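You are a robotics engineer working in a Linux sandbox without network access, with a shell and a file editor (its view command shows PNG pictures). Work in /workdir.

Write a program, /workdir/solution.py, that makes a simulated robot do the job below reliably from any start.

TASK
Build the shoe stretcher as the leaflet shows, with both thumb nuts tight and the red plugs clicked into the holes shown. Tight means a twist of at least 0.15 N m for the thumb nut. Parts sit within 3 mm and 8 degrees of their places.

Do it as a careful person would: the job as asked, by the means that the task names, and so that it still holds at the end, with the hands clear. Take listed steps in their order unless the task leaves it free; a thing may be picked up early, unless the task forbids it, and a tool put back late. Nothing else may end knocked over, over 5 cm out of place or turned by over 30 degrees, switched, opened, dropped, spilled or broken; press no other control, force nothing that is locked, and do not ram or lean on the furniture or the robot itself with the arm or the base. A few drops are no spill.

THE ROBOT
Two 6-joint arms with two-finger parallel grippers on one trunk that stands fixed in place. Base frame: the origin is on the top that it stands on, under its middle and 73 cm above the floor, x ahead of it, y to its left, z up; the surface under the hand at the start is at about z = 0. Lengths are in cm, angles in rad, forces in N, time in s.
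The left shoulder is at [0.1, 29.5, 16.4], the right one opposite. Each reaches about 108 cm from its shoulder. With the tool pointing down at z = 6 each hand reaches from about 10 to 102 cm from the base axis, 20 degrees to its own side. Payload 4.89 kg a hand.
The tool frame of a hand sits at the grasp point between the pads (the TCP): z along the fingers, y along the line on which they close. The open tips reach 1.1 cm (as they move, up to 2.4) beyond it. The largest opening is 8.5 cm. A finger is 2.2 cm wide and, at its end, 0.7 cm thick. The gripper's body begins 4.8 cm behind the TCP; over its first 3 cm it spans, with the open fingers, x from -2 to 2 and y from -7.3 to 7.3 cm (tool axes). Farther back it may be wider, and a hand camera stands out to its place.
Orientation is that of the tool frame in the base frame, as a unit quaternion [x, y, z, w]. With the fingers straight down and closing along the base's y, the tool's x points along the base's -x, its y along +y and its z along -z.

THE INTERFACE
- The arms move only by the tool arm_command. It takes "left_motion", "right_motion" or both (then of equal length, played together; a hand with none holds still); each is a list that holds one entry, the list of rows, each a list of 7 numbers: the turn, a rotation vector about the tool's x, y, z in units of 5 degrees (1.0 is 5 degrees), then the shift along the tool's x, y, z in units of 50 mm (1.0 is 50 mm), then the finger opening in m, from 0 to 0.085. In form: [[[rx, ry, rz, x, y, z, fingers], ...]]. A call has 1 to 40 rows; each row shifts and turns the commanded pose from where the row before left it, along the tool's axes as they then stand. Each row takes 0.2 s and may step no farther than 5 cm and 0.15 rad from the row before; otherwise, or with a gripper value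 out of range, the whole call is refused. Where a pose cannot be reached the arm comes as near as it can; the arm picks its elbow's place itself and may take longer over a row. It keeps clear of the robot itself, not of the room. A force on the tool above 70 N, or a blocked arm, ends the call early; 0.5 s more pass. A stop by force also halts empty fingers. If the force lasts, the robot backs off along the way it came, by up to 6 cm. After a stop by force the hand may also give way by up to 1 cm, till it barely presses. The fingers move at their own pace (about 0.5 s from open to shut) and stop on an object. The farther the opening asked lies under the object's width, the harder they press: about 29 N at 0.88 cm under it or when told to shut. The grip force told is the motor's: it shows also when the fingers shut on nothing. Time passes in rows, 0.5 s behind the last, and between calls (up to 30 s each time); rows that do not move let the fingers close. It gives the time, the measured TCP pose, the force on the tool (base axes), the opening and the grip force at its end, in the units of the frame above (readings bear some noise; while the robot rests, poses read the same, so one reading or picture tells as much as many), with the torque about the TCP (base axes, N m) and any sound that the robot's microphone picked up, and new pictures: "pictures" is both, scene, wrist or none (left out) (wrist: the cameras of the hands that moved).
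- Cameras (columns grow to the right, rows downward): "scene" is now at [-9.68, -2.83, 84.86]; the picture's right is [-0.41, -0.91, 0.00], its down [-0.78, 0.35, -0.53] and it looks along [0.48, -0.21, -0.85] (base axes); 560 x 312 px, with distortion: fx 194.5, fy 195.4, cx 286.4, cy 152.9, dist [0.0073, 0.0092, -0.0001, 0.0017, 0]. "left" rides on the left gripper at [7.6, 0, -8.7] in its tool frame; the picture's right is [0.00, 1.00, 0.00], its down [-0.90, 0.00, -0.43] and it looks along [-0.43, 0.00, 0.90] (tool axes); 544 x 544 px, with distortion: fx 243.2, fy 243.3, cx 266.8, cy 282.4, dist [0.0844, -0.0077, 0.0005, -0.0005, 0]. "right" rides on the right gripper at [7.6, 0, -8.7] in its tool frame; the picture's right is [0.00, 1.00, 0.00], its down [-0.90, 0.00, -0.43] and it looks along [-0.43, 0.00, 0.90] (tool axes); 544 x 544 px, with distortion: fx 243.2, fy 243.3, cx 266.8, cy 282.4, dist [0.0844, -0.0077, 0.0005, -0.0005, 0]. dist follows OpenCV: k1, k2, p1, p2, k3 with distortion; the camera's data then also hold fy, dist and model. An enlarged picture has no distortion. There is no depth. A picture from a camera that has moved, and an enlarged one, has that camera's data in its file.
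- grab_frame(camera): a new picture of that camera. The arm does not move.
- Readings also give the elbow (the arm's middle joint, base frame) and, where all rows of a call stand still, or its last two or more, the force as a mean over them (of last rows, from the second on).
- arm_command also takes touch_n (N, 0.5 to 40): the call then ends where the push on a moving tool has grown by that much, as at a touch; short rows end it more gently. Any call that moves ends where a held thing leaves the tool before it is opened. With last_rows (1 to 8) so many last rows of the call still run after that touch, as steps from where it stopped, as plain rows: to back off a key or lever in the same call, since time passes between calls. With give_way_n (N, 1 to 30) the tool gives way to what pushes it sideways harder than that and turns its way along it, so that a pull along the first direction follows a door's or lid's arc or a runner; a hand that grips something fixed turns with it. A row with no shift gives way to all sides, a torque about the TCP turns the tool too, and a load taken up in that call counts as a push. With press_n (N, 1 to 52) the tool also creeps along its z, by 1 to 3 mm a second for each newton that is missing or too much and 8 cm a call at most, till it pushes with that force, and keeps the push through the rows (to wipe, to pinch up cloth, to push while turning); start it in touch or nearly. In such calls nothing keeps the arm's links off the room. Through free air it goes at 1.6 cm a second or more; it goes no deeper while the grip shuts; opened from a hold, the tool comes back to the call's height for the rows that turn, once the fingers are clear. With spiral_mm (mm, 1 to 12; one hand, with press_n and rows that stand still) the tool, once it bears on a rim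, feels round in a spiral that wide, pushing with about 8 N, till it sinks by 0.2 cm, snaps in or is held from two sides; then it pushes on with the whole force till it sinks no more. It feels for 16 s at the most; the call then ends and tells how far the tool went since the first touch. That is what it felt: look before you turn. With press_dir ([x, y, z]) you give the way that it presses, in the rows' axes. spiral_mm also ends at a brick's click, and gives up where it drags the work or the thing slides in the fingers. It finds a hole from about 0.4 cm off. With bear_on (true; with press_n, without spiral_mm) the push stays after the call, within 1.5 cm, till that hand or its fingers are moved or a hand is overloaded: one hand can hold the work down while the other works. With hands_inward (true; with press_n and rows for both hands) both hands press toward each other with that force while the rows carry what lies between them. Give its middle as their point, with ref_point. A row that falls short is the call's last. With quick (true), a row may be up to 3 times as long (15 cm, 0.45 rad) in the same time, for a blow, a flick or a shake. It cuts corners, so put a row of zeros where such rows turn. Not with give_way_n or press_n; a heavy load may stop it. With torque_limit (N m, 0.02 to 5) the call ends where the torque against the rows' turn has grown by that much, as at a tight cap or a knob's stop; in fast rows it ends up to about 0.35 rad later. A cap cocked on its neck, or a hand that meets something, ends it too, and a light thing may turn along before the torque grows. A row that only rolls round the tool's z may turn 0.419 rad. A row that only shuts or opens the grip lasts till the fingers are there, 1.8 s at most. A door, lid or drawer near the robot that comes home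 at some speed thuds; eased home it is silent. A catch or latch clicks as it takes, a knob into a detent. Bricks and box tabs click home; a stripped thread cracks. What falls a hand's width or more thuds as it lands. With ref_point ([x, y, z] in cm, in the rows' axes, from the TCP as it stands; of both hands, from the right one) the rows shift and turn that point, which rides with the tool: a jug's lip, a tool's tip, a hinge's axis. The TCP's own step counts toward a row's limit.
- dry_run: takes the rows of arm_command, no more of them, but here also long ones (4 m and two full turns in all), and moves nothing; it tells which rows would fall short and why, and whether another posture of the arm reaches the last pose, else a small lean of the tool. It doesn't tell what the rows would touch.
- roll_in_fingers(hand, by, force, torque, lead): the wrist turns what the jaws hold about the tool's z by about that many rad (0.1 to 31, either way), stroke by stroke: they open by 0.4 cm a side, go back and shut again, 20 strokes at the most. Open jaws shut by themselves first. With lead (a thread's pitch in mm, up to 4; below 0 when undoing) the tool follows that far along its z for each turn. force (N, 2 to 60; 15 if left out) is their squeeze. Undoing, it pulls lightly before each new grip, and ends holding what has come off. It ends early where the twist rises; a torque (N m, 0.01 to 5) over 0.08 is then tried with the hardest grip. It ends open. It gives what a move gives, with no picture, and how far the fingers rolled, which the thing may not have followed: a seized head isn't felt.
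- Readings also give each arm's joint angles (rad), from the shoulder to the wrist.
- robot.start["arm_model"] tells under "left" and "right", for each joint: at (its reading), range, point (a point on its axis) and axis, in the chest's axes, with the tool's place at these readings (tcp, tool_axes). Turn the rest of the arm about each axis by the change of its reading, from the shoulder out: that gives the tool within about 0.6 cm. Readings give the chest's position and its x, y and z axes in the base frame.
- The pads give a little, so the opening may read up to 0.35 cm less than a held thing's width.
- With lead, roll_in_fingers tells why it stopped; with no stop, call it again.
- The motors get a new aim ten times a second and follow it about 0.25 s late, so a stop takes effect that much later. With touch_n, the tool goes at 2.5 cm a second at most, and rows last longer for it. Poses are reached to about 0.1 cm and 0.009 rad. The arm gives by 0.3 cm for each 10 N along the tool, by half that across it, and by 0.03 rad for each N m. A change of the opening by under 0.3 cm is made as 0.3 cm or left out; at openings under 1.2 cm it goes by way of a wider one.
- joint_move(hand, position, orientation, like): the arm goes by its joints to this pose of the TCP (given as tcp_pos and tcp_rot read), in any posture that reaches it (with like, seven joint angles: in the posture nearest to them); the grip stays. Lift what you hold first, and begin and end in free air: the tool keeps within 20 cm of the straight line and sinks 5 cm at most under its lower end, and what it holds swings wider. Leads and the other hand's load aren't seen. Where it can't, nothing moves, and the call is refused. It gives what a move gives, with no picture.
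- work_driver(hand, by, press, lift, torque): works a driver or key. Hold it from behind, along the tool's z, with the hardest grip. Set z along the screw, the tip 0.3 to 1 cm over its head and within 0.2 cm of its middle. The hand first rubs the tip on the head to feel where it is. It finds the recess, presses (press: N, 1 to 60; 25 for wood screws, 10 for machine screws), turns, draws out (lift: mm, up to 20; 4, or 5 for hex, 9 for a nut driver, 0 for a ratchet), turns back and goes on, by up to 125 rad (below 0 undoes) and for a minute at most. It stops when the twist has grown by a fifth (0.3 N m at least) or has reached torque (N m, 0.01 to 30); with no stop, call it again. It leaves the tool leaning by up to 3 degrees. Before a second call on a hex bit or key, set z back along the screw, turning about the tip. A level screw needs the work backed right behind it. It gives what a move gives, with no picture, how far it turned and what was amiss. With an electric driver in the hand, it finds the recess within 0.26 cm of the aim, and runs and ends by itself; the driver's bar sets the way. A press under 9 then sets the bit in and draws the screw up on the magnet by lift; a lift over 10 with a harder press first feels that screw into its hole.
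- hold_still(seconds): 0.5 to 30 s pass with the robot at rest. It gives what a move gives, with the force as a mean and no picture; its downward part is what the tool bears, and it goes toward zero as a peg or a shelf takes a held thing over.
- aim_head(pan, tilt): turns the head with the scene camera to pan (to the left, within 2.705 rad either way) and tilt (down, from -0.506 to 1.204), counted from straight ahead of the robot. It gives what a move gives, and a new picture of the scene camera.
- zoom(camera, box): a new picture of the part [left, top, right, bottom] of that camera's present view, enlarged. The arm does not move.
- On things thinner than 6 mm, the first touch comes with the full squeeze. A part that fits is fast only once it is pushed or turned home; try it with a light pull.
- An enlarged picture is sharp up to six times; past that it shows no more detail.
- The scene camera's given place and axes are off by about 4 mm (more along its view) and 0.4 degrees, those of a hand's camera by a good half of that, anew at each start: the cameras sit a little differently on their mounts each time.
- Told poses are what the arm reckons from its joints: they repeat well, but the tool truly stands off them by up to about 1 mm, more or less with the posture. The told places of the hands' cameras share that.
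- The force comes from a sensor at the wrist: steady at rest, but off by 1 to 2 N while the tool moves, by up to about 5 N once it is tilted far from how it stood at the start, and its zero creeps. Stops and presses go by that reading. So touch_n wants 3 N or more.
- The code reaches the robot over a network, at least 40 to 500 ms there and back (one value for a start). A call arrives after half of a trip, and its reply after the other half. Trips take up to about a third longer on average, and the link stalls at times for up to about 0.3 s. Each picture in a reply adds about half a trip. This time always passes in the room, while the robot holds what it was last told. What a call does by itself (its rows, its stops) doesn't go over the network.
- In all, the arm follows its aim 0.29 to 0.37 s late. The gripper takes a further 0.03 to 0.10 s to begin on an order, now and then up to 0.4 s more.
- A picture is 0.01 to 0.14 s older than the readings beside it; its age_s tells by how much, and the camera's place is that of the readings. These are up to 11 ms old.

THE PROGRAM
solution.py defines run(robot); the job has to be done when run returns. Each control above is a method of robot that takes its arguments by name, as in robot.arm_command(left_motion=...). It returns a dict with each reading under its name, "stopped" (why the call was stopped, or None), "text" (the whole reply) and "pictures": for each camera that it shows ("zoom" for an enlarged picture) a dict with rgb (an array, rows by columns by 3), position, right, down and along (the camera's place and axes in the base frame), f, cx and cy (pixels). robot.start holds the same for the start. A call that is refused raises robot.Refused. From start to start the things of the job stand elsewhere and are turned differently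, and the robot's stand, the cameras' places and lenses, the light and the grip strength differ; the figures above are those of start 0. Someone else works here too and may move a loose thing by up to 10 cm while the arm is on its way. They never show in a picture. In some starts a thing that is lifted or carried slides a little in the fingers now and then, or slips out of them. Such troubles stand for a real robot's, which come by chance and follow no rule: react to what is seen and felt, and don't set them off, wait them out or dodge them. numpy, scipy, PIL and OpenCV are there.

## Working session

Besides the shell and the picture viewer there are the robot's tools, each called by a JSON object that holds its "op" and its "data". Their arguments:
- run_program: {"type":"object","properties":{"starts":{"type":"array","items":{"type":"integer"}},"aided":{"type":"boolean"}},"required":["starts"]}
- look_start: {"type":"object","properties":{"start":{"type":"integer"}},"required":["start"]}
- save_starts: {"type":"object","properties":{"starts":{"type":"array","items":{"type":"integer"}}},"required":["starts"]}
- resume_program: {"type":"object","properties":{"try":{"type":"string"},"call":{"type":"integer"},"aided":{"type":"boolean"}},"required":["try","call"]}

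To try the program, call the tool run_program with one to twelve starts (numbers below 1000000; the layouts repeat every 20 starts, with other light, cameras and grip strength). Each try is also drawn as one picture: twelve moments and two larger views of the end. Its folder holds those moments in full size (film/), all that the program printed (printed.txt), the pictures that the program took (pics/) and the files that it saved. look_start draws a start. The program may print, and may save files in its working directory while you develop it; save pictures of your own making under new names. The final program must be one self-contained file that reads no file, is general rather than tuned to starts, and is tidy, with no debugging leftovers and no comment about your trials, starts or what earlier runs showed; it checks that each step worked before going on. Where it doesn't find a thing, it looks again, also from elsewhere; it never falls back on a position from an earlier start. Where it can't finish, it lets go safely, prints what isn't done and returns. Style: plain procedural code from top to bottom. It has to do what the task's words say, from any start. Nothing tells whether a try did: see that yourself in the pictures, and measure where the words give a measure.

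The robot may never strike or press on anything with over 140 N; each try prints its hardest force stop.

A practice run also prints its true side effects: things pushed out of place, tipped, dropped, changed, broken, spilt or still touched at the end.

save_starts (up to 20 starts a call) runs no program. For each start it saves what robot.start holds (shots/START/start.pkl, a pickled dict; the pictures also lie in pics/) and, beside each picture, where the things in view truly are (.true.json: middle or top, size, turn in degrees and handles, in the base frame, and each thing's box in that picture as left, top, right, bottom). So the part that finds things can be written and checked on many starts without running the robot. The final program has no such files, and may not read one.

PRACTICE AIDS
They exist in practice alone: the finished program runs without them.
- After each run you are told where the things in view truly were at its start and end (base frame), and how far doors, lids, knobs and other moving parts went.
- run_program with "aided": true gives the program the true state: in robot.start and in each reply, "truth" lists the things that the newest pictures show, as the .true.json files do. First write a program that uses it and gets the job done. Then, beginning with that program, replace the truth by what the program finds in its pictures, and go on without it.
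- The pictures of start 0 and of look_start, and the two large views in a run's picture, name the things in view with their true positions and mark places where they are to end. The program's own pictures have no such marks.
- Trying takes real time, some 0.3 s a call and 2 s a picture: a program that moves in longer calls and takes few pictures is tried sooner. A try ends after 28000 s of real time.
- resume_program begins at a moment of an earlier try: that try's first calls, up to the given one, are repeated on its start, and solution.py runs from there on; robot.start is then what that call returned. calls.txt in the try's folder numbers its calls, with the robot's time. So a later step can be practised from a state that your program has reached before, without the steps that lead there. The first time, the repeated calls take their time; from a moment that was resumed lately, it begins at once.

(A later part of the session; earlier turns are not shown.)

```bash
cd /workdir && cat src/80_task.py; cat dev/debug.py dev/quick.py dev/drop.py; cat mk.sh
```

```text
# ---------------------------------------------------------------- the steps of the leaflet

PARTS = ["spindle", "left half", "right half", "plate", "nut 1", "nut 2", "heel", "plug 1", "plug 2", "plug 3"]
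THREAD = 0.8


def find_parts():
    """The parts that are easiest to tell are searched for first, as each one found is left out after that."""
    survey(["plug 1", "plug 2", "plug 3", "spindle", "left half", "right half", "block", "heel", "plate",
            "nut 1", "nut 2"])
    for name in PARTS:
        pose_of(name)


def spindle_place():
    """Where on the board the stretcher has room to be built, toe to the right; None if it can stay where it is."""
    loose = np.vstack([apply(pose, model.skin) for model, pose in things("spindle")[1:]])
    footprint = np.vstack([box((BUTT_X, -3), (-1.6, 1.6), [0]), box((-2, TOE_X), (-4.4, 4.4), [0])])

    def cost(pose):
        x, y, _ = apply(inv(pose), loose).T
        space = min(np.hypot(np.maximum(abs(x - middle) - length, 0), np.maximum(abs(y) - wide, 0)).min()
                    for middle, length, wide in [(5.5, 8, 4.4), (5, 2, 6.5), (-9.2, 2.5, 4.5), (-16, 2.3, 3.5)])
        overhang = (np.abs(apply(inv(job.board) @ pose, footprint)[:, :2]) - job.board_size).max()
        askew = wrap(yaw_of(pose) - yaw_of(job.board) + np.pi / 2)
        return (2 * max(0, 1.8 - space) ** 2 + 5 * max(0, overhang + 1) + 4 * askew ** 2 + 5000 * (1 - pose[2, 2])
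                + 0.01 * (pose[0, 3] - 30) ** 2 + 0.003 * (pose[1, 3] + 4) ** 2)

    places = [job.board @ flat([x, y, BOARD_TOP], askew - np.pi / 2)
              for x in np.arange(-10, 8, 1.0) for y in np.arange(-16, 17, 1.5) for askew in np.arange(-3, 4) * 0.12]
    best = min(places, key=cost)
    return None if cost(job.poses["spindle"]) < cost(best) + 1.5 else best


def lay_spindle():
    if job.retries:
        lose("spindle")
        find("spindle")
    goal = spindle_place()
    if goal is not None:
        hand = pick_up("spindle", [goal])
        carry(hand, shifted(held(hand), (middle_of("spindle", goal) - middle_of("spindle", held(hand))) * [1, 1, 0]))
        set_down(hand, goal)
        job.poses["spindle"] = goal
        inspect(hand, "spindle")
        if gap(job.poses["spindle"], goal)[0] > 2:
            raise Trouble("the spindle is not where it was to be laid")


def fit_half(name, side):
    """The toe is turned out by a hair on the way down, so that it clears the brass wedge."""
    seat = frame([0, side * STUD_Y, SEAT])
    hand = place(name, seat @ flat([0, 0, 0], side * 0.009), 0.35)
    if press_on(hand, apply(seat, [5.6, side * 0.2, TOE_TOP]), [12]) > 0.28:
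        raise Trouble(f"the {name} does not go down onto its front pin")
    check_seat(hand, name, seat)
    add_to_stretcher(name, seat)


def fit_plate():
    seat = frame([0, 0, SEAT + HUMP])
    check_seat(place("plate", seat, 0.8), "plate", seat)
    add_to_stretcher("plate", seat)


def hold_knob():
    """The left hand grips the spindle's knob, leaning away from the studs."""
    inspect("left", "spindle")
    poses = [job.poses["spindle"] @ pointing_down(KNOB, yaw, pitch) @ frame([0, 0, 0.6 - tip_reach(3)])
             for yaw, pitch in [(0, 0.4), (np.pi, -0.5), (0, 0.25), (np.pi, -0.3), (np.pi, 0)]]
    grip = next((pose for pose in poses if room(pose, 4.4, "spindle") > 0.2 and can_reach("left", pose)), None)
    if grip is None:
        raise Trouble("the knob cannot be held")
    job.opening["left"] = 4.4
    lower("left", above(grip, 3))
    settle("left", above(grip, 3))
    if slide("left", -UP * 3, 0.5, touch_n=6):
        raise Trouble("the fingers met something at the knob")
    set_fingers("left", 2.2)
    if not 2.5 < width("left") < 3.4:
        raise Trouble("the knob is not in the fingers")


def run_down():
    """The right hand rolls the nut between its fingers until that stops turning."""
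    for _ in range(6):
        job.reading = job.robot.roll_in_fingers(hand="right", by=31, force=15, torque=0.25, lead=1.0)
        if "twist" in (job.reading["stopped"] or ""):
            return
    raise Trouble("the nut does not come to a stop")


def twist_tight():
    """The right hand twists the nut on in small steps until its wrist feels well over the twist that is asked."""
    set_fingers("right", 1.1)
    for _ in range(12):
        command("right", rows_along("right", [np.eye(4), flat([0, 0, 0], 0.035)]) + still_rows("right", 3))
        if job.reading["right_wrist_torque"][2] > 0.23:
            return
    raise Trouble("the nut does not get tight")


def fit_nut(name, side):
    """Starts a nut on its stud; the right hand tightens it while the left one holds the knob."""
    seat = frame([0, side * STUD_Y, SEAT + HUMP + PLATE_THICK])
    check_seat(place(name, seat, 0.9, THREAD), name, seat, THREAD)
    hold_knob()
    grip, _ = grip_on(name, 0)
    poses = [twin @ grip for twin in twins(name, job.poses["spindle"] @ seat)]
    seated = min(poses, key=lambda pose: strain("right", pose) + tightness(room(pose, 3.3, name)))
    job.opening["right"] = 3.3
    travel("right", at_height(seated, TRAVEL_HEIGHT))
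    check_seat("right", name, seat, THREAD)
    pose = shifted(seated, job.poses[name][:3, 3] - (seated @ inv(grip))[:3, 3])
    settle("right", above(pose, 1.5))
    if slide("right", -UP * 1.5, 0.5, touch_n=6):
        raise Trouble(f"the fingers met something at {name}")
    run_down()
    slide("right", UP * ((job.poses["spindle"] @ seat @ grip)[2, 3] - tool("right")[2, 3]), 0.3, touch_n=6)
    twist_tight()
    for hand, opening in [("right", 3.3), ("left", 4.4)]:
        set_fingers(hand, opening)
        lift(hand)
    check_seat("right", name, seat)
    add_to_stretcher(name, seat)


def fit_heel():
    seat = frame([HEEL_PIN_X, 0, SEAT])
    check_seat(place("heel", seat, 1.2, forces=[10]), "heel", seat)
    add_to_stretcher("heel", seat)


def fit_plug(name, side, number):
    """A plug is pushed home in the grip; where the hand leans or that fails, with the fingertips."""
    x, y = PLUG_HOLES[number]
    seat, play, forces = frame([x, side * (STUD_Y + y), SEAT + TOE_TOP]), 0.6, (10, 20, 30, 40, 50)
    hand = place(name, seat, 0.9, play, forces, "left half" if side > 0 else "right half")
    if not job.clicked:
        check_seat(hand, name, seat, play)
        press_on(hand, apply(seat, [0, 0, 1.34]), forces)
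    if not job.clicked:
        raise Trouble(f"{name} does not click in")
    check_seat(hand, name, seat)
    add_to_stretcher(name, seat)


def clear_hands():
    """Sets down what the hands hold, lets go and lifts them clear."""
    for hand in HANDS:
        with suppress(Exception):
            if job.load[hand]:
                put_aside(hand)
        with suppress(Exception):
            if job.load[hand]:
                sink(hand, tool(hand)[2, 3])
                let_go(hand, 1.2)
        if job.reading[hand + "_grasp_force"] > 5:
            set_fingers(hand, width(hand) + 0.9)
        lift(hand)


def attempt(step, *details):
    """Does a step, starting it afresh after a trouble."""
    for retries in range(8):
        job.retries = retries
        try:
            return step(*details)
        except Exception as trouble:
            print(f"{step.__name__}: {trouble}")
            clear_hands()
    raise Trouble(f"{step.__name__} failed again and again")


def begin(robot):
    job.robot, job.reading, job.clicked = robot, robot.start, False
    job.opening, job.load = dict.fromkeys(HANDS, 8.5), dict.fromkeys(HANDS)
    job.cast, job.camera_error = {}, dict.fromkeys(HANDS, np.eye(4))
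    job.mount = {hand: inv(tool(hand)) @ told_camera(robot.start["pictures"][hand]) for hand in HANDS}
    job.arm_base = {hand: np.array(robot.start["arm_model"][hand]["point"][0][:2]) for hand in HANDS}
    job.poses, job.last_seen, job.tried, job.seats, job.stretcher = {}, {}, [], {}, MODELS["spindle"]
    for hand in HANDS:
        move(hand, at_height(tool(hand), 38), pointing_down([42, SIDE[hand] * 27, 38]))


def run(robot):
    begin(robot)
    try:
        for hand in ("right", "left"):
            attempt(tune_camera, hand)
        attempt(find_parts)
        marks = attempt(read_leaflet)
        attempt(lay_spindle)
        attempt(fit_half, "left half", 1)
        attempt(fit_half, "right half", -1)
        attempt(fit_plate)
        attempt(fit_nut, "nut 1", 1)
        attempt(fit_nut, "nut 2", -1)
        attempt(fit_heel)
        for number, mark in enumerate(marks, 1):
            attempt(fit_plug, f"plug {number}", *mark)
        print("The stretcher is built.")
    except Trouble as trouble:
        print(f"Stopped, as {trouble}. Not fitted: {', '.join(name for name in PARTS[1:] if name not in job.seats)}.")
    for hand in HANDS:
        move(hand, *route(tool(hand), rest_pose(hand)))

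# ================================================================ development hooks
import builtins, pickle, time, os, traceback, sys
_log=open('log.txt','w')
def log(*a): builtins.print(*a,file=_log,flush=True)
def print(*a):
    builtins.print(*a); log('PRINT',*a); e=sys.exc_info()[1]
    if e is not None and not isinstance(e,Trouble): log(traceback.format_exc())
np.set_printoptions(precision=2,suppress=True,linewidth=200)
def ps(p): return 'None' if p is None else f"{p[:3,3].round(2)} yaw {np.degrees(yaw_of(p)):.1f} lean {np.degrees(swing(UP,p[:3,2]*np.sign(p[2,2])))[:2].round(1)}{' FLIP' if p[2,2]<0 else ''}"
def ds(p): v=six(p); return f"{v[:3].round(2)} {np.degrees(v[3:]).round(1)}"
DBG=Record(n=0,calls=0,truth={},pics=0,save=True,quiet=0,t0=time.time(),known={},dry=0)
try: DBG.start=int(os.getcwd().split('start')[-1].split('_')[0])
except Exception: DBG.start=0
class Spy:
    def __init__(s,r): s.r=r; s.start=r.start; s.Refused=r.Refused; s.note(r.start)
    def note(s,o):
        if o.get('truth'): DBG.last_truth=o['truth']
    def __getattr__(s,name):
        def f(**k):
            DBG.calls+=1; o=getattr(s.r,name)(**k); s.note(o)
            if name=='zoom': return o
            if name=='dry_run':
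                DBG.dry+=1
                if 'fall short' in o['text']: log(f'   #{DBG.calls} dry',o['text'][:130].replace('\n',' '))
                return o
            hs=[h for h in HANDS if h+'_motion' in k or k.get('hand')==h]
            opt={a:(np.round(b,2).tolist() if a=='press_dir' else b) for a,b in k.items() if 'motion' not in a}
            for h in hs:
                q=frame(o[h+'_tcp_pos'],Rotation.from_quat(o[h+'_tcp_rot']).as_matrix())
                log(f"   #{DBG.calls} t{o['t']:.0f} {h[0].upper()} {name if name!='arm_command' else len(k[h+'_motion'][0])} {opt or ''} {q[:3,3]} y{np.degrees(yaw_of(q[:3,:3]@DOWN)):.1f} F{o.get(h+'_mean force') or o[h+'_force']} T{o[h+'_wrist_torque']} w{o[h+'_grip_width']} g{o[h+'_grasp_force']}",(o['stopped'] or '').replace('the force on the tool changed by as much as was asked','TOUCH').split(';')[0][:160])
            extra=[l for l in o['text'].split('\n') if not any(l.startswith(p) for p in ('t:','left_','right_','chest','head','truth','left joints','right joints','stopped in row'))]
            if extra: log('      >',' | '.join(extra)[:500])
            return o
        return f
_make_view=make_view
def make_view(hand,picture,tool_pose,opening):
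    v=_make_view(hand,picture,tool_pose,opening); DBG.pics+=1; v.id=DBG.pics; v.rgb=picture['rgb']
    v.raw=dict(picture,hand=hand,opening=opening,tool=tool_pose,mount=job.mount[hand],error=job.camera_error[hand].copy(),truth=getattr(DBG,'last_truth',None),
        state={k:getattr(job,k,None) for k in ('poses','seats','cast','board','board_size','leaflet','load','last_seen','arm_base')})
    if DBG.save:
        r=dict(v.raw); r['rgb']=None; r['png']=cv2.imencode('.jpg',v.rgb[:,:,::-1],[cv2.IMWRITE_JPEG_QUALITY,97,cv2.IMWRITE_JPEG_SAMPLING_FACTOR,cv2.IMWRITE_JPEG_SAMPLING_FACTOR_444])[1]; pickle.dump(r,open(f'v{v.id:03d}.pkl','wb'))
    return v
def overlay(v,m,pose,blockers=(),text=''):
    im=v.rgb[:,:,::-1].copy()
    for u in project(v,apply(pose,m.point[visible_edges(v,m,pose,blockers)])): cv2.circle(im,(int(round(u[0])),int(round(u[1]))),1,(0,255,0),-1)
    cv2.putText(im,text,(4,16),0,0.5,(0,255,255)); return im
TRUTH={'stretcher spindle':('spindle',[-4.5,0,2.95]),'left wooden toe half':('left half',[5.7,.35,2.1]),'right wooden toe half':('right half',[5.7,-.35,2.1]),'wooden heel block':('heel',[-.2,0,2.05]),'brass hinge plate':('plate',[0,0,.15]),'thumb nut':('nut',[0,0,.7]),'red bunion plug':('plug',[0,0,.2])}
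def truth_of(v,kind,p):
    c=[(np.array(t['centre'])-apply(p,TRUTH[t['name']][1]),t) for t in v.raw['truth'] or [] if TRUTH.get(t['name'],[0])[0]==kind]
    if not c: return ''
    d,t=min(c,key=lambda a:norm(a[0])); return f" | true-fit {d.round(2)} yaw {t['yaw']} tilt {t['tilt']}"
def note_fit(tag,model,pose,p,q,views,blockers):
    name=([n for n,m in MODELS.items() if m is model]+['spindle'])[0]; DBG.n+=1
    log(f'  {tag}{DBG.n:03d} v{[v.id for v in views]} {name} q {q:.2f} {ps(p)} | moved {ds(inv(pose)@p)}'+truth_of(views[-1],name,p))
    if DBG.save: cv2.imwrite(f'f{DBG.n:03d}.jpg',np.hstack([overlay(v,model,p,blockers,f'{DBG.n} {name} {q:.2f}') for v in views[:3]]),[cv2.IMWRITE_JPEG_QUALITY,85])
_fit=fit
def fit(model,pose,views,spread,blockers=(),*a,**k):
    p,q=_fit(model,pose,views,spread,blockers,*a,**k)
    if not DBG.quiet: note_fit('fit',model,pose,p,q,views,blockers)
    return p,q
_judge=judge
def judge(views,name,pose,spread,reach=0.9,others=()):
    DBG.quiet+=1
    try: q,p=_judge(views,name,pose,spread,reach,others)
    finally: DBG.quiet-=1
    if not DBG.quiet: note_fit('jdg',model_of(name),pose,p,q,views,[*things(name),*others])
    return q,p
_search=search
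def search(views,name,*a):
    DBG.quiet+=1; t=time.time()
    try: r=_search(views,name,*a)
    finally: DBG.quiet-=1
    log(f'  search v{[v.id for v in views]} {name} ({time.time()-t:.0f}s):',' ; '.join(f'{s:.2f} {ps(p)}' for s,p in r[:3]),truth_of(views[-1],name.rstrip(' 123'),r[0][1]) if r else '')
    if r and len(views)>1: note_fit('best',model_of(name),r[0][1],r[0][1],r[0][0],views,things(name))
    return r
def _traced(f):
    def g(*a,**k):
        log(f'== {f.__name__}',*[x for x in a if isinstance(x,(str,int))],f'[{time.time()-DBG.t0:.0f}s]'); r=f(*a,**k)
        if r is not None and not isinstance(r,Record): log(f'   <- {f.__name__}',ps(r) if getattr(r,'shape',0)==(4,4) else str(r).replace('\n','')[:150] if f.__name__!='calibrate' else f'{ds(job.camera_error[a[0]])} {ps(r[0])} misfit {r[1]:.2f}')
        return r
    g.__name__=f.__name__; return g
for _n in 'survey read_leaflet tune_camera calibrate lay_spindle spindle_place fit_half fit_plate fit_nut fit_heel fit_plug take put_on find inspect check_seat press_on hold_knob run_down twist_tight set_down clear_hands lay_out sight_seat put_aside poke'.split():
    if _n in globals(): globals()[_n]=_traced(globals()[_n])
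_run=run
def run(robot):
    try: _run(Spy(robot))
    except Exception: log(traceback.format_exc()); raise
    finally: log('END',f'[{time.time()-DBG.t0:.0f}s]',DBG.calls,'calls',DBG.dry,'dry')

_choose=choose_hold
def choose_hold(hand,name,pose,goals,holds):
    t=time.time(); r=_choose(hand,name,pose,goals,holds)
    log(f'   choose_hold {holds.__name__} {hand} {name} at {ps(pose)} {len(goals)} goals ({time.time()-t:.0f}s) ->', r and f'tool {ps(r.pose@r.grip)} w {r.width:.1f} open {r.opening:.1f} goal tool {ps(r.goal@r.grip)}')
    return r

def fit_nut(name, side):
    log('== fit_nut (quick)',name)
    seat = frame([0, side * STUD_Y, SEAT + HUMP + PLATE_THICK])
    check_seat(place(name, seat, 0.9, THREAD), name, seat, THREAD)
    add_to_stretcher(name, above(seat, 0.6))

# forced drops and forced misses (development only)
_rng=np.random.default_rng(DBG.start)
_P={'spindle':0.25,'left half':0.3,'right half':0.3,'plate':0.4,'nut 1':0.4,'nut 2':0.4,'heel':0.7,'plug 1':0.35,'plug 2':0.35,'plug 3':0.35}
DROPS={n:int(_rng.integers(1,4)) for n,p in _P.items() if _rng.random()<p}
MISSES={n:_rng.uniform(0,6.28) for n in _P if n not in DROPS and 'half' not in n and _rng.random()<0.5}
log('DROPS',DROPS,'MISSES',MISSES)
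_travel=travel
def travel(hand,goal):
    load=job.load[hand]
    if load and load.name in DROPS:
        DROPS[load.name]-=1
        if DROPS[load.name]<=0 or load.name=='spindle':
            del DROPS[load.name]
            rows=rows_along(hand,path(hand,route(tool(hand),goal),2.5)); k=int(_rng.integers(1,max(2,len(rows)-1)))
            rows=rows[:k+2]; spin=_rng.normal(size=3)*0.7
            for r in rows[-3:]: r[:3]=[float(a) for a in np.clip(np.array(r[:3])*0.3+spin,-0.95,0.95)]
            for r in rows[-2:]: r[6]=min(0.085,(load.width+1.5)/100)
            rows+=[[0,0,0,0,0,0,rows[-1][6]]]*2+[[0,0,0,0,0,0,job.opening[hand]/100]]*4
            log('PRINT FORCED DROP',load.name)
            command(hand,rows)
    return _travel(hand,goal)
_align=align
def align(hand,point,target):
    name=job.load[hand].name
    if name in MISSES:
        a=MISSES.pop(name); target=target+0.25*np.array([np.cos(a),np.sin(a),0]); log('PRINT FORCED MISS',name)
    return _align(hand,point,target)
_attempt=attempt
def attempt(step,*details):
    for retries in range(5):
        job.retries=retries
        try: return step(*details)
        except Exception as trouble:
            print(f"{step.__name__}: {trouble}"); clear_hands()
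    print('GAVE UP',step.__name__,*details)
    if step.__name__ not in ('fit_nut','fit_heel','fit_plug'): raise Trouble('end')
#!/bin/bash
# usage: mk.sh [extra files]  -> solution.py
cd /workdir; cat src/*.py "$@" > solution.py; python -m py_compile solution.py && wc -l solution.py
```

```bash
cd /workdir && ls; ls -d */016* 2>/dev/null | head -20; cat dev/rep.py dev/off.py dev/mj.py dev/ed.py
```

```text
__pycache__
dev
mk.sh
pics
runs
shots
solution.py
src
start0
tmp
runs/016_start300
runs/016_start301
runs/016_start302
runs/016_start303
runs/016_start304
runs/016_start305
runs/016_start306
runs/016_start307
runs/016_start308
runs/016_start309
runs/016_start310
runs/016_start311
# compact report of a run: python dev/rep.py 014
import sys,glob,re
for d in sorted(glob.glob(f'/workdir/runs/{sys.argv[1]}_*'),key=lambda s:int(s.split('start')[1].split('_')[0])):
    try: L=open(d+'/log.txt').read().split('\n')
    except Exception: print(d,'no log'); continue
    out=[]
    for i,l in enumerate(L):
        if l.startswith('PRINT'): out.append(f'[{i+1}] '+l[6:110])
        if l.startswith('== find') or l.startswith('== lay_out'): out.append(f'[{i+1}] '+l[3:].split('[')[0].strip())
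        if l.startswith('Traceback'): out.append(f'[{i+1}] TRACEBACK '+[x for x in L[i:] if 'Error' in x or 'Refused' in x][-1][:150])
    n=sum(l.startswith('== sight_seat') for l in L); m=sum(l.startswith('== put_on') for l in L)
    t=[re.search(r' t(\d+) ',l)[1] for l in L if re.match(r'   #\d+ t\d+ ',l)]
    print(d.split('_',1)[1],f'puts {m}/{n} t{t[-1] if t else 0}',L[-2][:24],'|',' ; '.join(out))
# offline helpers: exec src, load saved views
import glob,pickle,os,sys,time
for _f in sorted(glob.glob('/workdir/src/*.py')): exec(compile(open(_f).read(),_f,'exec'))
np.set_printoptions(precision=2,suppress=True,linewidth=200)
job.camera_error={h:np.eye(4) for h in HANDS}; job.cast={}; job.retries=0; job.tried=[]; job.last_seen={}
def restore(v):
    st=v.raw['state']; job.board,job.board_size,job.leaflet=st['board'],st['board_size'],st['leaflet']
    job.stretcher=MODELS['spindle']; job.seats={}; job.poses={}
    for n,s in st['seats'].items(): job.poses[n]=s; add_to_stretcher(n,s)
    job.poses=dict(st['poses']); job.load=st['load']
    if st.get('arm_base'): job.arm_base=st['arm_base']
TRUTH={'stretcher spindle':('spindle',[-4.5,0,2.95]),'left wooden toe half':('left half',[5.7,.35,2.1]),'right wooden toe half':('right half',[5.7,-.35,2.1]),'wooden heel block':('heel',[-.2,0,2.05]),'brass hinge plate':('plate',[0,0,.15]),'thumb nut':('nut',[0,0,.7]),'red bunion plug':('plug',[0,0,.2])}
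def true_poses(truth):
    out=[]
    for t in truth:
        if t['name'] in TRUTH:
            n,o=TRUTH[t['name']]; out.append((n,flat(t['centre'],np.radians(t['yaw']))@frame(-np.array(o)),t))
    return out
def ps(p): return f"{p[:3,3].round(2)} yaw {np.degrees(yaw_of(p)):.1f} lean {np.degrees(swing(UP,p[:3,2]))[:2].round(1)}"
def ds(p): v=six(p); return f"{v[:3].round(2)} {np.degrees(v[3:]).round(1)}"
def load(f):
    d=pickle.load(open(f,'rb'))
    if d.get('rgb') is None: d['rgb']=cv2.imdecode(d['png'],1)[:,:,::-1].copy()
    if 'error' in d: job.camera_error[d['hand']]=d['error']
    if 'last_seen' in d.get('state',{}): job.cast.update(d['state']['cast'])
    v=make_view(d['hand'],d,d['tool'],d['opening']); v.rgb=d['rgb']; v.truth=d.get('truth'); v.raw=d; return v
def overlay(v,m,pose,blockers=(),im=None,col=(0,255,0),r=1):
    im=v.rgb[:,:,::-1].copy() if im is None else im
    for u in project(v,apply(pose,m.point[visible_edges(v,m,pose,blockers)])): cv2.circle(im,(int(round(u[0])),int(round(u[1]))),r,col,-1)
    return im
def montage(ims,n,size=None,out='/workdir/tmp/a.png'):
    if size: ims=[cv2.resize(i,(size,size*i.shape[0]//i.shape[1]),interpolation=cv2.INTER_AREA) for i in ims]
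    ims=list(ims)+[ims[0]*0]*(-len(ims)%n)
    cv2.imwrite(out,np.vstack([np.hstack(ims[i:i+n]) for i in range(0,len(ims),n)]))
SURVEYS=sorted(glob.glob('/workdir/runs/007_*')+glob.glob('/workdir/runs/008_*'),key=lambda s:int(s.split('start')[1]))
import sys,cv2,numpy as np,pickle,os
run=sys.argv[1]; n=int(sys.argv[2]); size=int(sys.argv[3]); ims=[]
for a in sys.argv[4:]:
    r=run
    if ':' in a: r,a=a.split(':')
    if a[0]=='v': im=cv2.imdecode(pickle.load(open(f'runs/{r}/v{int(a[1:]):03d}.pkl','rb'))['png'],1)
    else: im=cv2.imread(f'runs/{r}/f{int(a):03d}.jpg')
    for k in range(im.shape[1]//im.shape[0]): ims.append(cv2.resize(im[:,k*544:k*544+544],(size,size),interpolation=cv2.INTER_AREA))
ims+=[ims[0]*0]*(-len(ims)%n)
cv2.imwrite('tmp/a.png',np.vstack([np.hstack(ims[i:i+n]) for i in range(0,len(ims),n)]))
def sub(path, old, new, count=1):
    path='/workdir/src/'+path if '/' not in path else path
    s=open(path).read()
    assert old in s, (path, old[:60])
    open(path,'w').write(s.replace(old,new,count))
def between(path, a, b, new):
    path='/workdir/src/'+path if '/' not in path else path
    s=open(path).read(); i=s.index(a); j=s.index(b,i) if b else len(s)
    open(path,'w').write(s[:i]+new+s[j:])
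```

```bash
cd /workdir && sed -n 425,735p runs/016_start307/log.txt | grep -v '^   #[0-9]* dry' | cut -c1-210 | head -150
```

```text
  jdg100 v[94, 95] heel q 0.78 [41.35 -5.73  1.14] yaw 151.0 lean [-0.2 -0.5] | moved [-0.02  0.01  0.14] [-0.1  0.5 -0.1] | true-fit [ 0.1   0.02 -0.1 ] yaw 151.0 tilt 0
  jdg101 v[95] heel q 0.86 [41.3  -5.73  1.1 ] yaw 151.1 lean [-0.3 -0.6] | moved [ 0.04  0.02 -0.05] [0.  0.1 0.1] | true-fit [ 0.14  0.02 -0.05] yaw 151.0 tilt 0
   #344 t572 R 3  [41.46 -5.81  7.91] y151.0 F[-0.44, -1.17, 0.2] T[0.19, -0.07, -0.02] w7.04 g0.1 
   #345 t575 R 9 {'touch_n': 6} [41.43 -5.75  4.67] y151.0 F[0.45, -0.88, -0.46] T[0.16, 0.07, 0.0] w7.04 g0.1 
   #346 t576 R 1  [41.43 -5.75  4.69] y151.0 F[0.12, -0.96, 0.18] T[0.14, 0.05, -0.01] w5.2 g35.4 
   #347 t578 R 6  [41.42 -5.79  6.1 ] y151.0 F[-0.22, -1.37, -0.61] T[0.22, -0.04, -0.03] w5.2 g36.0 
   #348 t580 R 7  [41.48 -5.75 12.34] y151.0 F[-0.2, -1.12, -0.34] T[0.17, 0.04, -0.01] w4.05 g0.1 stopped in row 7 (right hand): the held thing left the tool
PRINT fit_heel: the heel is not in the fingers
== clear_hands [1004s]
== fit_heel [1004s]
== find heel [1004s]
   #350 t586 R 24  [43.96  0.19 22.  ] y0.0 F[-0.44, -1.46, -0.06] T[0.25, 0.01, -0.13] w4.05 g0.1 
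  jdg102 v[97] spindle q 0.69 [30.02 -7.71  1.04] yaw -89.5 lean [-0.5 -0. ] | moved [ 0.19 -0.12  0.04] [ 0.  -0.5  0.3] | true-fit [0.12 0.19 0.05] yaw -90.0 tilt 0
   #354 t589 R 7  [ 44.02 -11.75  22.03] y0.0 F[-0.27, -1.74, 0.15] T[0.16, -0.01, -0.07] w4.05 g0.2 
  jdg103 v[99] spindle q 0.66 [30.01 -7.69  1.03] yaw -89.4 lean [-0.6  0. ] | moved [ 0.01 -0.01  0.03] [-0.  -0.6  0. ] | true-fit [0.14 0.16 0.07] yaw -90.0 tilt 0
  search v[96, 98] heel (22s): 0.71 [34.05 -1.74  5.21] yaw -28.0 lean [-0.8 -0.7] FLIP ; 0.70 [34.05 -1.74  5.21] yaw -28.0 lean [-0.8 -0.7] FLIP ; 0.44 [32.6  -0.95  3.15] yaw -121.9 lean [-44.1 -71.7] FLIP  
  best104 v[96, 98] heel q 0.71 [34.05 -1.74  5.21] yaw -28.0 lean [-0.8 -0.7] FLIP | moved [-0.  0.  0.] [ 0. -0.  0.] | true-fit [ 0.11  0.08 -0.06] yaw -28.0 tilt 180
   #358 t598 R 10  [39.77  3.1  15.26] y39.5 F[0.25, -1.07, -0.09] T[0.22, 0.08, -0.02] w4.05 g0.1 
   #361 t600 R 7  [32.76 -2.66 13.28] y39.5 F[-0.11, -1.45, -0.26] T[0.18, 0.01, -0.01] w4.05 g0.1 
   #364 t604 R 13  [34.26 -3.11 13.29] y108.0 F[0.08, -0.74, -0.02] T[0.1, 0.02, -0.03] w4.05 g0.0 
  search v[100, 101, 102] heel (36s): 0.70 [34.13 -1.7   5.2 ] yaw -28.2 lean [0.  0.2] FLIP ; 0.66 [34.13 -1.7   5.2 ] yaw -28.2 lean [0.  0.2] FLIP ; 0.32 [34.24 -1.74  5.15] yaw 153.0 lean [1.6 4.1] FLIP  | 
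  best105 v[100, 101, 102] heel q 0.70 [34.13 -1.7   5.2 ] yaw -28.2 lean [0.  0.2] FLIP | moved [0. 0. 0.] [ 0. -0. -0.] | true-fit [ 0.05  0.01 -0.05] yaw -28.0 tilt 180
== inspect left spindle [1088s]
   #366 t625 R 18  [ 38.36 -52.01  27.9 ] y0.3 F[0.0, -1.27, -0.14] T[0.07, 0.0, -0.01] w4.05 g0.1 
   #368 t630 L 21  [ 34.94 -11.04  16.78] y-48.2 F[-0.09, -0.3, 0.28] T[-0.04, 0.05, 0.01] w3.04 g0.1 
  jdg106 v[103] spindle q 0.58 [30.15 -7.54  1.  ] yaw -89.6 lean [-0.  -0.1] | moved [-0.11  0.14  0.  ] [ 0.1 -0.  -0.2] | true-fit [-0.01  0.04  0.05] yaw -90.0 tilt 0
== take right heel [1107s]
== inspect right heel [1107s]
   #370 t636 L 21  [38.4  52.   27.77] y-0.6 F[-0.09, 0.39, 0.81] T[-0.01, -0.01, 0.0] w3.04 g0.1 
   #371 t637 L 3  [37.98 52.04 27.98] y-0.1 F[-0.04, 0.16, 0.31] T[-0.01, 0.0, -0.01] w3.04 g0.0 
   #373 t642 R 19  [39.84  3.24 15.17] y39.3 F[0.03, -0.57, -0.23] T[0.18, -0.01, -0.02] w4.05 g0.1 
  jdg107 v[104] heel q 0.73 [34.12 -1.66  5.1 ] yaw -28.3 lean [-0.2 -0.2] FLIP | moved [-0.02 -0.04 -0.  ] [-0.   0.3  0.1] | true-fit [ 0.04 -0.03  0.05] yaw -28.0 tilt 180
   choose_hold fitting_holds right heel at [34.13 -1.66  5.1 ] yaw -28.3 lean [-0. -0.] FLIP 1 goals (0s) -> None
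== take left heel [1117s]
== inspect left heel [1117s]
   #375 t647 R 19  [ 38.1  -52.03  27.86] y0.2 F[-0.41, -1.15, 0.12] T[0.11, -0.05, 0.0] w4.05 g0.1 
   #377 t652 L 20  [39.37 -6.76 15.34] y-42.5 F[-0.15, -0.39, 0.33] T[-0.05, -0.03, 0.01] w3.04 g0.1 
  jdg108 v[105] heel q 0.74 [34.18 -1.62  5.1 ] yaw -28.2 lean [ 0.1 -0. ] FLIP | moved [ 0.02 -0.06 -0.  ] [ 0.1 -0.  -0.1] | true-fit [-0.01 -0.08  0.05] yaw -28.0 tilt 180
   choose_hold fitting_holds left heel at [34.18 -1.61  5.1 ] yaw -28.2 lean [ 0. -0.] FLIP 1 goals (0s) -> None
== lay_out heel [1127s]
   #379 t657 L 20  [38.   51.98 28.04] y-0.2 F[-0.39, 0.38, 0.31] T[0.05, -0.05, 0.0] w3.04 g0.1 
   choose_hold usual_holds right heel at [34.18 -1.61  5.1 ] yaw -28.2 lean [ 0. -0.] FLIP 48 goals (1s) -> None
   choose_hold usual_holds left heel at [34.18 -1.61  5.1 ] yaw -28.2 lean [ 0. -0.] FLIP 48 goals (1s) -> None
   choose_hold odd_holds right heel at [34.18 -1.61  5.1 ] yaw -28.2 lean [ 0. -0.] FLIP 48 goals (34s) -> None
   choose_hold odd_holds left heel at [34.18 -1.61  5.1 ] yaw -28.2 lean [ 0. -0.] FLIP 48 goals (30s) -> None
   choose_hold odd_holds right heel at [34.18 -1.61  5.1 ] yaw -28.2 lean [ 0. -0.] FLIP 48 goals (33s) -> None
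   choose_hold odd_holds left heel at [34.18 -1.61  5.1 ] yaw -28.2 lean [ 0. -0.] FLIP 48 goals (27s) -> None
   choose_hold usual_holds right heel at [34.18 -1.61  5.1 ] yaw -28.2 lean [ 0. -0.] FLIP 48 goals (1s) -> None
   choose_hold usual_holds left heel at [34.18 -1.61  5.1 ] yaw -28.2 lean [ 0. -0.] FLIP 48 goals (1s) -> None
   choose_hold odd_holds right heel at [34.18 -1.61  5.1 ] yaw -28.2 lean [ 0. -0.] FLIP 48 goals (48s) -> tool [33.9  -1.04  4.51] yaw -45.0 lean [-32.4 -32.4] FLIP w 5.8 open 6.9 goal tool [31.79 16.44  3.91]
   choose_hold fitting_holds right heel at [38.96 16.93  3.39] yaw 25.3 lean [42.5 79.3] FLIP 1 goals (0s) -> None
   choose_hold fitting_holds right heel at [39.11 18.49  3.39] yaw 70.3 lean [-26.   86.2] FLIP 1 goals (0s) -> None
   choose_hold fitting_holds right heel at [38.12 19.71  3.39] yaw 115.3 lean [-79.3  42.5] FLIP 1 goals (0s) -> None
   choose_hold fitting_holds right heel at [36.56 19.86  3.39] yaw 160.3 lean [-86.2 -26. ] FLIP 1 goals (1s) -> tool [37.53 16.63  4.15] yaw 106.8 lean [57.6 17.4] FLIP w 5.2 open 7.0 goal tool [30.08  2.42  4
   choose_hold fitting_holds right heel at [35.34 18.87  3.39] yaw -154.7 lean [-42.5 -79.3] FLIP 1 goals (0s) -> None
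   choose_hold fitting_holds right heel at [35.19 17.31  3.39] yaw -109.7 lean [ 26.  -86.2] FLIP 1 goals (0s) -> None
   choose_hold fitting_holds right heel at [36.18 16.09  3.39] yaw -64.7 lean [ 79.3 -42.5] FLIP 1 goals (0s) -> None
   choose_hold fitting_holds right heel at [37.74 15.94  3.39] yaw -19.7 lean [86.2 26. ] FLIP 1 goals (1s) -> tool [36.77 19.17  4.15] yaw -73.2 lean [-57.6 -17.4] FLIP w 5.2 open 7.0 goal tool [30.08  2.42  4
   choose_hold fitting_holds right heel at [ 28.96 -35.07   3.39] yaw 25.3 lean [42.5 79.3] FLIP 1 goals (0s) -> None
   choose_hold fitting_holds right heel at [ 29.11 -33.51   3.39] yaw 70.3 lean [-26.   86.2] FLIP 1 goals (0s) -> None
   choose_hold fitting_holds right heel at [ 28.12 -32.29   3.39] yaw 115.3 lean [-79.3  42.5] FLIP 1 goals (0s) -> None
   choose_hold fitting_holds right heel at [ 26.56 -32.14   3.39] yaw 160.3 lean [-86.2 -26. ] FLIP 1 goals (0s) -> None
   choose_hold fitting_holds right heel at [ 25.34 -33.13   3.39] yaw -154.7 lean [-42.5 -79.3] FLIP 1 goals (0s) -> tool [ 28.32 -34.73   4.15] yaw 151.8 lean [28.5 53.1] FLIP w 5.2 open 7.0 goal tool [30.08  
   choose_hold fitting_holds right heel at [ 25.19 -34.69   3.39] yaw -109.7 lean [ 26.  -86.2] FLIP 1 goals (1s) -> tool [ 28.42 -33.72   4.15] yaw -163.2 lean [-17.4  57.6] FLIP w 5.2 open 7.0 goal tool [30.0
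   choose_hold fitting_holds right heel at [ 26.18 -35.91   3.39] yaw -64.7 lean [ 79.3 -42.5] FLIP 1 goals (1s) -> tool [ 27.78 -32.93   4.15] yaw -118.2 lean [-53.1  28.5] FLIP w 5.2 open 7.0 goal tool [30.08
   choose_hold fitting_holds right heel at [ 27.74 -36.06   3.39] yaw -19.7 lean [86.2 26. ] FLIP 1 goals (1s) -> tool [ 26.77 -32.83   4.15] yaw -73.2 lean [-57.6 -17.4] FLIP w 5.2 open 7.0 goal tool [30.08  2
   choose_hold fitting_holds right heel at [ 28.96 -31.07   3.39] yaw 25.3 lean [42.5 79.3] FLIP 1 goals (0s) -> None
   choose_hold fitting_holds right heel at [ 29.11 -29.51   3.39] yaw 70.3 lean [-26.   86.2] FLIP 1 goals (0s) -> None
   choose_hold fitting_holds right heel at [ 28.12 -28.29   3.39] yaw 115.3 lean [-79.3  42.5] FLIP 1 goals (0s) -> None
   choose_hold fitting_holds right heel at [ 26.56 -28.14   3.39] yaw 160.3 lean [-86.2 -26. ] FLIP 1 goals (0s) -> None
   choose_hold fitting_holds right heel at [ 25.34 -29.13   3.39] yaw -154.7 lean [-42.5 -79.3] FLIP 1 goals (1s) -> tool [ 28.32 -30.73   4.15] yaw 151.8 lean [28.5 53.1] FLIP w 5.2 open 7.0 goal tool [30.08  
   choose_hold fitting_holds right heel at [ 25.19 -30.69   3.39] yaw -109.7 lean [ 26.  -86.2] FLIP 1 goals (1s) -> tool [ 28.42 -29.72   4.15] yaw -163.2 lean [-17.4  57.6] FLIP w 5.2 open 7.0 goal tool [30.0
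   choose_hold fitting_holds right heel at [ 26.18 -31.91   3.39] yaw -64.7 lean [ 79.3 -42.5] FLIP 1 goals (1s) -> tool [ 27.78 -28.93   4.15] yaw -118.2 lean [-53.1  28.5] FLIP w 5.2 open 7.0 goal tool [30.08
   choose_hold fitting_holds right heel at [ 27.74 -32.06   3.39] yaw -19.7 lean [86.2 26. ] FLIP 1 goals (1s) -> tool [ 26.77 -28.83   4.15] yaw -73.2 lean [-57.6 -17.4] FLIP w 5.2 open 7.0 goal tool [30.08  2
== take right heel [1334s]
== inspect right heel [1334s]
   #410 t695 R 19  [39.85  3.31 15.36] y39.5 F[0.08, -0.6, -0.33] T[0.2, -0.04, 0.0] w4.05 g0.0 
  jdg109 v[106] heel q 0.72 [34.13 -1.67  5.1 ] yaw -28.3 lean [-0.2 -0.2] FLIP | moved [-0.02  0.08 -0.  ] [-0.1  0.3  0.1] | true-fit [ 0.04 -0.01  0.05] yaw -28.0 tilt 180
   choose_hold odd_holds right heel at [34.13 -1.68  5.1 ] yaw -28.3 lean [0. 0.] FLIP 10 goals (67s) -> tool [32.39 -0.68  4.9 ] yaw 150.0 lean [-22.9 -39.7] FLIP w 5.2 open 7.0 goal tool [ 27.73 -35.85   5.4 
   #418 t714 R 15  [32.43 -0.62 12.25] y-30.3 F[1.52, -0.85, -0.47] T[0.09, 0.12, 0.02] w7.04 g0.1 
   #419 t717 R 11 {'touch_n': 8} [32.36 -0.61  8.12] y-29.9 F[1.61, -0.81, -0.55] T[0.07, 0.07, 0.08] w7.04 g0.0 
  jdg110 v[106, 107] heel q 0.74 [34.14 -1.67  5.3 ] yaw -28.4 lean [ 0.3 -0.2] FLIP | moved [ 0.   -0.01 -0.2 ] [0.4 0.  0.1] | true-fit [ 0.03 -0.03 -0.15] yaw -28.0 tilt 180
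  jdg111 v[107] heel q 0.84 [34.22 -1.68  5.27] yaw -28.3 lean [ 0.1 -0.2] FLIP | moved [ 0.07 -0.04  0.03] [-0.3  0.1 -0.1] | true-fit [-0.05 -0.02 -0.12] yaw -28.0 tilt 180
   #421 t719 R 3  [32.43 -0.75  8.05] y-29.8 F[1.42, -0.75, -0.54] T[0.06, 0.07, 0.05] w7.04 g0.0 
   #422 t721 R 9 {'touch_n': 6} [32.43 -0.76  4.91] y-29.8 F[1.01, -0.86, -0.34] T[0.12, 0.08, 0.1] w7.04 g0.0 
   #423 t722 R 1  [32.43 -0.75  4.94] y-29.8 F[1.12, -0.44, 0.75] T[0.05, 0.05, 0.08] w5.2 g35.8 
   #424 t724 R 6  [32.43 -0.74  6.37] y-29.8 F[1.3, -1.24, -1.38] T[0.1, 0.04, 0.06] w5.2 g36.0 
   #425 t726 R 6  [32.42 -0.75 12.31] y-29.8 F[1.36, -0.83, -1.29] T[0.03, 0.06, 0.02] w5.2 g35.8 
  fit112 v[108] heel q 0.93 [34.15 -1.79 12.71] yaw -28.4 lean [ 0.5 -0.3] FLIP | moved [ 0.07  0.04 -0.21] [0.6 0.  0. ] | true-fit [ 0.02 -0.02 -0.16] yaw -28.0 tilt 179
   <- take [ 27.74 -36.06   3.39] yaw -19.7 lean [86.2 26. ] FLIP
== set_down right [1427s]
   #427 t730 R 19  [ 28.19 -31.38  12.23] y-65.8 F[-1.3, 0.0, -0.6] T[0.02, -0.07, -0.13] w5.2 g36.2 
      > right hand out of reach, approached as far as the arm can: row 15 (row 15: the arm would meet the robot's body; short by 1.9 cm and 0.087 rad)
   #428 t732 R 4  [ 28.18 -31.38  12.22] y-65.9 F[-1.1, 0.1, -0.5] T[0.0, -0.06, -0.1] w5.2 g35.7 
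      > right hand out of reach, approached as far as the arm can: row 1 (row 1: the arm would meet the robot's body; short by 2.1 cm and 0.105 rad)
   #429 t732 R 4  [ 28.18 -31.38  12.22] y-65.9 F[-1.0, 0.3, -0.5] T[-0.02, -0.04, -0.09] w5.2 g35.7 
      > right hand out of reach, approached as far as the arm can: row 1 (row 1: the arm would meet the robot's body; short by 2.1 cm and 0.105 rad)
   #430 t733 R 4  [ 28.18 -31.38  12.22] y-65.9 F[-1.0, 0.0, -0.5] T[0.01, -0.05, -0.1] w5.2 g35.7 
      > right hand out of reach, approached as far as the arm can: row 1 (row 1: the arm would meet the robot's body; short by 2.1 cm and 0.105 rad)
PRINT fit_heel: the right arm falls short
== clear_hands [1438s]
== put_aside right [1438s]
== set_down right [1439s]
   #432 t739 R 24  [37.52 16.53 12.25] y-65.8 F[-0.88, -0.19, -0.61] T[0.11, -0.16, -0.2] w5.2 g35.1 
   #433 t742 R 40 {'touch_n': 4} [37.68 16.58 11.41] y-65.9 F[-1.1, 0.6, 0.8] T[0.02, -0.11, -0.18] w5.2 g35.6 stopped in row 9 (right hand): TOUCH
   #434 t743 R 40 {'touch_n': 4} [37.66 16.56 11.42] y-65.9 F[-0.8, 0.2, 0.7] T[0.06, -0.1, -0.15] w5.2 g35.7 stopped in row 4 (right hand): TOUCH
   #435 t744 R 1  [37.6  16.47 11.41] y-65.9 F[-1.24, 0.07, -0.07] T[-0.01, -0.08, -0.11] w6.39 g0.1 
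   #436 t745 R 3  [37.54 16.48 12.34] y-65.9 F[-1.17, -0.57, -0.51] T[0.08, -0.05, -0.12] w6.39 g0.1 
== fit_heel [1478s]
== find heel [1478s]
   #437 t751 R 22  [ 38.03 -52.    27.8 ] y-0.1 F[-0.14, -1.44, -0.11] T[0.17, 0.0, -0.02] w6.39 g0.1 
   #439 t754 L 12  [44.01 23.88 21.98] y-0.2 F[-0.5, 0.18, 0.55] T[-0.11, -0.1, 0.06] w3.04 g0.1 
   #442 t757 L 8  [44.05 11.84 21.98] y0.0 F[-0.47, 0.08, 0.26] T[-0.11, -0.03, 0.07] w3.04 g0.1 
  jdg113 v[111] spindle q 0.00 [30.54 -6.38  1.  ] yaw -91.1 lean [-0. -0.] | moved [-1.16  0.41  0.  ] [ 0.  -0.  -1.4] | true-fit [-0.93 17.18  0.05] yaw -21.0 tilt 90
  search v[110] spindle (1s):  
  search v[109, 110] heel (16s): 0.40 [34.95 15.28  6.72] yaw 156.0 lean [ 81.2 -36.4] ; 0.37 [34.7  15.4   6.73] yaw -23.5 lean [ 81.9 -35.5] ; 0.34 [34.59 15.38  6.65] yaw -49.2 lean [ 79.3 -36.6]  | true-fit
  best114 v[109, 110] heel q 0.40 [34.95 15.28  6.72] yaw 156.0 lean [ 81.2 -36.4] | moved [ 0. -0.  0.] [0. 0. 0.] | true-fit [ 2.71 15.27 -3.19] yaw 151.0 tilt 97
   #446 t766 L 9  [41.07  9.95 19.06] y-25.5 F[0.0, 0.1, 0.17] T[-0.05, -0.02, 0.02] w3.04 g0.1 
   #449 t768 L 7  [32.92 13.99 16.89] y-26.1 F[-0.67, -0.24, 0.14] T[0.13, -0.05, 0.01] w3.04 g0.0 
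   #452 t772 L 13  [33.2  12.2  17.07] y42.7 F[-0.13, -0.2, 0.56] T[-0.03, 0.0, 0.0] w3.04 g0.1 
  search v[112, 113, 114] heel (55s): 0.34 [33.32 12.15  5.54] yaw 159.9 lean [-82.7  30. ] ; 0.33 [33.3  12.15  5.56] yaw 159.8 lean [-82.8  30.1] ; 0.30 [34.91 15.53  5.35] yaw 156.3 lean [-72.7  26.3] FLIP  
  best115 v[112, 113, 114] heel q 0.34 [33.32 12.15  5.54] yaw 159.9 lean [-82.7  30. ] | moved [ 0. -0.  0.] [0. 0. 0.] | true-fit [ 2.8  14.59 -2.02] yaw 151.0 tilt 97
  search v[112, 113, 114] heel (213s): 0.33 [33.2  11.68  6.97] yaw -23.5 lean [ 77.9 -33.8] FLIP ; 0.32 [33.1  11.76  7.31] yaw -26.5 lean [ 77.8 -33.9] FLIP ; 0.32 [35.43 12.94  6.21] yaw 67.2 lean [28.1 73.2
  best116 v[112, 113, 114] heel q 0.33 [33.2  11.68  6.97] yaw -23.5 lean [ 77.9 -33.8] FLIP | moved [-0. -0.  0.] [ 0. -0. -0.] | true-fit [ 3.16 14.97 -3.19] yaw 151.0 tilt 97
   #455 t806 L 13  [42.83  9.25 14.28] y-25.9 F[-0.28, -0.18, 0.12] T[0.01, -0.05, 0.02] w3.04 g0.0 
   #458 t808 L 7  [34.65 13.33 12.33] y-25.9 F[-0.61, -0.12, 0.25] T[0.07, 0.0, 0.01] w3.04 g0.0 
   #461 t812 L 13  [34.91 11.46 12.32] y42.9 F[-0.91, 0.11, 0.12] T[-0.04, -0.1, 0.01] w3.04 g0.0 
  search v[115, 116, 117] heel (39s): 0.31 [33.56 12.17  5.15] yaw 159.0 lean [-81.8  30.3] ; 0.27 [34.73 15.66  7.06] yaw -22.1 lean [-81.1  31.6] FLIP ; 0.23 [33.6  12.21  3.64] yaw 159.1 lean [ 79.4 -32.1] F
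  best117 v[115, 116, 117] heel q 0.31 [33.56 12.17  5.15] yaw 159.0 lean [-81.8  30.3] | moved [ 0. -0.  0.] [ 0. -0.  0.] | true-fit [ 2.55 14.58 -1.7 ] yaw 151.0 tilt 97
  search v[115, 116, 117] heel (177s): 0.38 [34.43 15.88  5.99] yaw 156.9 lean [-68.6  23.1] FLIP ; 0.34 [34.03 15.14  6.56] yaw 160.0 lean [ 68.6 -29. ] ; 0.31 [34.32 12.45  3.9 ] yaw 159.0 lean [-76.2  23.3] 
  best118 v[115, 116, 117] heel q 0.38 [34.43 15.88  5.99] yaw 156.9 lean [-68.6  23.1] FLIP | moved [0. 0. 0.] [-0. -0.  0.] | true-fit [ 3.01 14.65 -1.82] yaw 151.0 tilt 97
   #464 t845 L 10  [39.03 22.1  32.97] y0.0 F[-1.03, 0.8, 0.92] T[-0.06, -0.05, 0.05] w3.04 g0.0 
  jdg119 v[119] spindle q 0.00 [29.63 -6.72  1.  ] yaw -89.2 lean [0. 0.] | moved [-0.82 -0.5  -0.  ] [-0.   0.   0.4] | true-fit [ 0.13 17.52  0.05] yaw -21.0 tilt 90
  search v[118] spindle (0s):  
   #468 t848 L 8  [39.01  9.99 32.95] y0.3 F[-0.46, 0.15, 0.32] T[-0.14, -0.06, 0.07] w3.04 g0.1 
  jdg120 v[121] spindle q 0.00 [31.34 -7.06  1.  ] yaw -91.3 lean [-0. -0.] | moved [-0.47  1.2   0.  ] [ 0.  -0.  -1.7] | true-fit [-1.74 17.86  0.05] yaw -21.0 tilt 90
  search v[120] spindle (0s):  
  search v[118, 120] heel (5s): 0.49 [34.27 15.14  6.7 ] yaw 156.7 lean [ 77.9 -33.5] ; 0.44 [34.88 15.43  6.4 ] yaw 156.5 lean [-77.5  30.1] FLIP ; 0.42 [34.71 15.4   7.51] yaw -21.6 lean [-78.5  32.1] FLIP  |
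  best121 v[118, 120] heel q 0.49 [34.27 15.14  6.7 ] yaw 156.7 lean [ 77.9 -33.5] | moved [0. 0. 0.] [-0.  0. -0.] | true-fit [ 3.36 15.42 -3.29] yaw 151.0 tilt 97
   #472 t857 L 9  [42.91  9.21 17.05] y-25.7 F[0.05, -0.34, 0.04] T[0.02, -0.04, 0.02] w3.04 g0.1 
   #475 t859 L 7  [34.68 13.25 14.87] y-26.1 F[-0.91, -0.25, 0.42] T[0.07, -0.06, 0.0] w3.04 g0.1 
   #478 t863 L 13  [34.98 11.51 14.97] y42.9 F[-0.26, -0.2, 0.54] T[0.05, -0.01, 0.01] w3.04 g0.0 
  search v[122, 123, 124] heel (23s): 0.35 [34.64 15.71  5.65] yaw 156.5 lean [-69.8  25.5] FLIP ; 0.31 [34.4  15.61  6.92] yaw -29.6 lean [ 81.7 -34.7] ; 0.28 [34.59 15.3   6.78] yaw 158.5 lean [-70.4  26.5] F
  best122 v[122, 123, 124] heel q 0.35 [34.64 15.71  5.65] yaw 156.5 lean [-69.8  25.5] FLIP | moved [ 0. -0.  0.] [ 0. -0. -0.] | true-fit [ 2.86 14.82 -1.53] yaw 151.0 tilt 97
  search v[122, 123, 124] heel (99s): 0.32 [33.68 11.85  7.1 ] yaw 154.1 lean [-80.8  34.9] ; 0.31 [33.21 11.72  7.38] yaw 155.5 lean [ 77.  -33.8] FLIP ; 0.30 [34.72 15.47  6.3 ] yaw 162.7 lean [-82.5  32.6] F
  best123 v[122, 123, 124] heel q 0.32 [33.68 11.85  7.1 ] yaw 154.1 lean [-80.8  34.9] | moved [0. 0. 0.] [-0.  0.  0.] | true-fit [ 2.4  14.92 -3.73] yaw 151.0 tilt 97
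   #481 t897 L 13  [40.63  9.85 15.82] y-25.9 F[-0.61, -0.24, 0.09] T[-0.02, -0.07, 0.0] w3.04 g0.1 
   #484 t899 L 7  [32.36 13.99 13.62] y-26.4 F[-0.31, -0.36, -0.08] T[0.08, -0.01, -0.01] w3.04 g0.1 
   #487 t903 L 13  [32.68 12.24 13.71] y42.1 F[-0.56, 0.07, 0.36] T[-0.04, -0.06, 0.0] w3.04 g0.0 
  search v[125, 126, 127] heel (20s): 0.36 [33.34 12.05  6.57] yaw -21.5 lean [-79.1  31.7] ; 0.33 [33.05 12.29  5.85] yaw -16.8 lean [-80.   24.9] ; 0.32 [34.41 15.68  6.9 ] yaw 156.0 lean [-80.6  35.3] FLIP  
```

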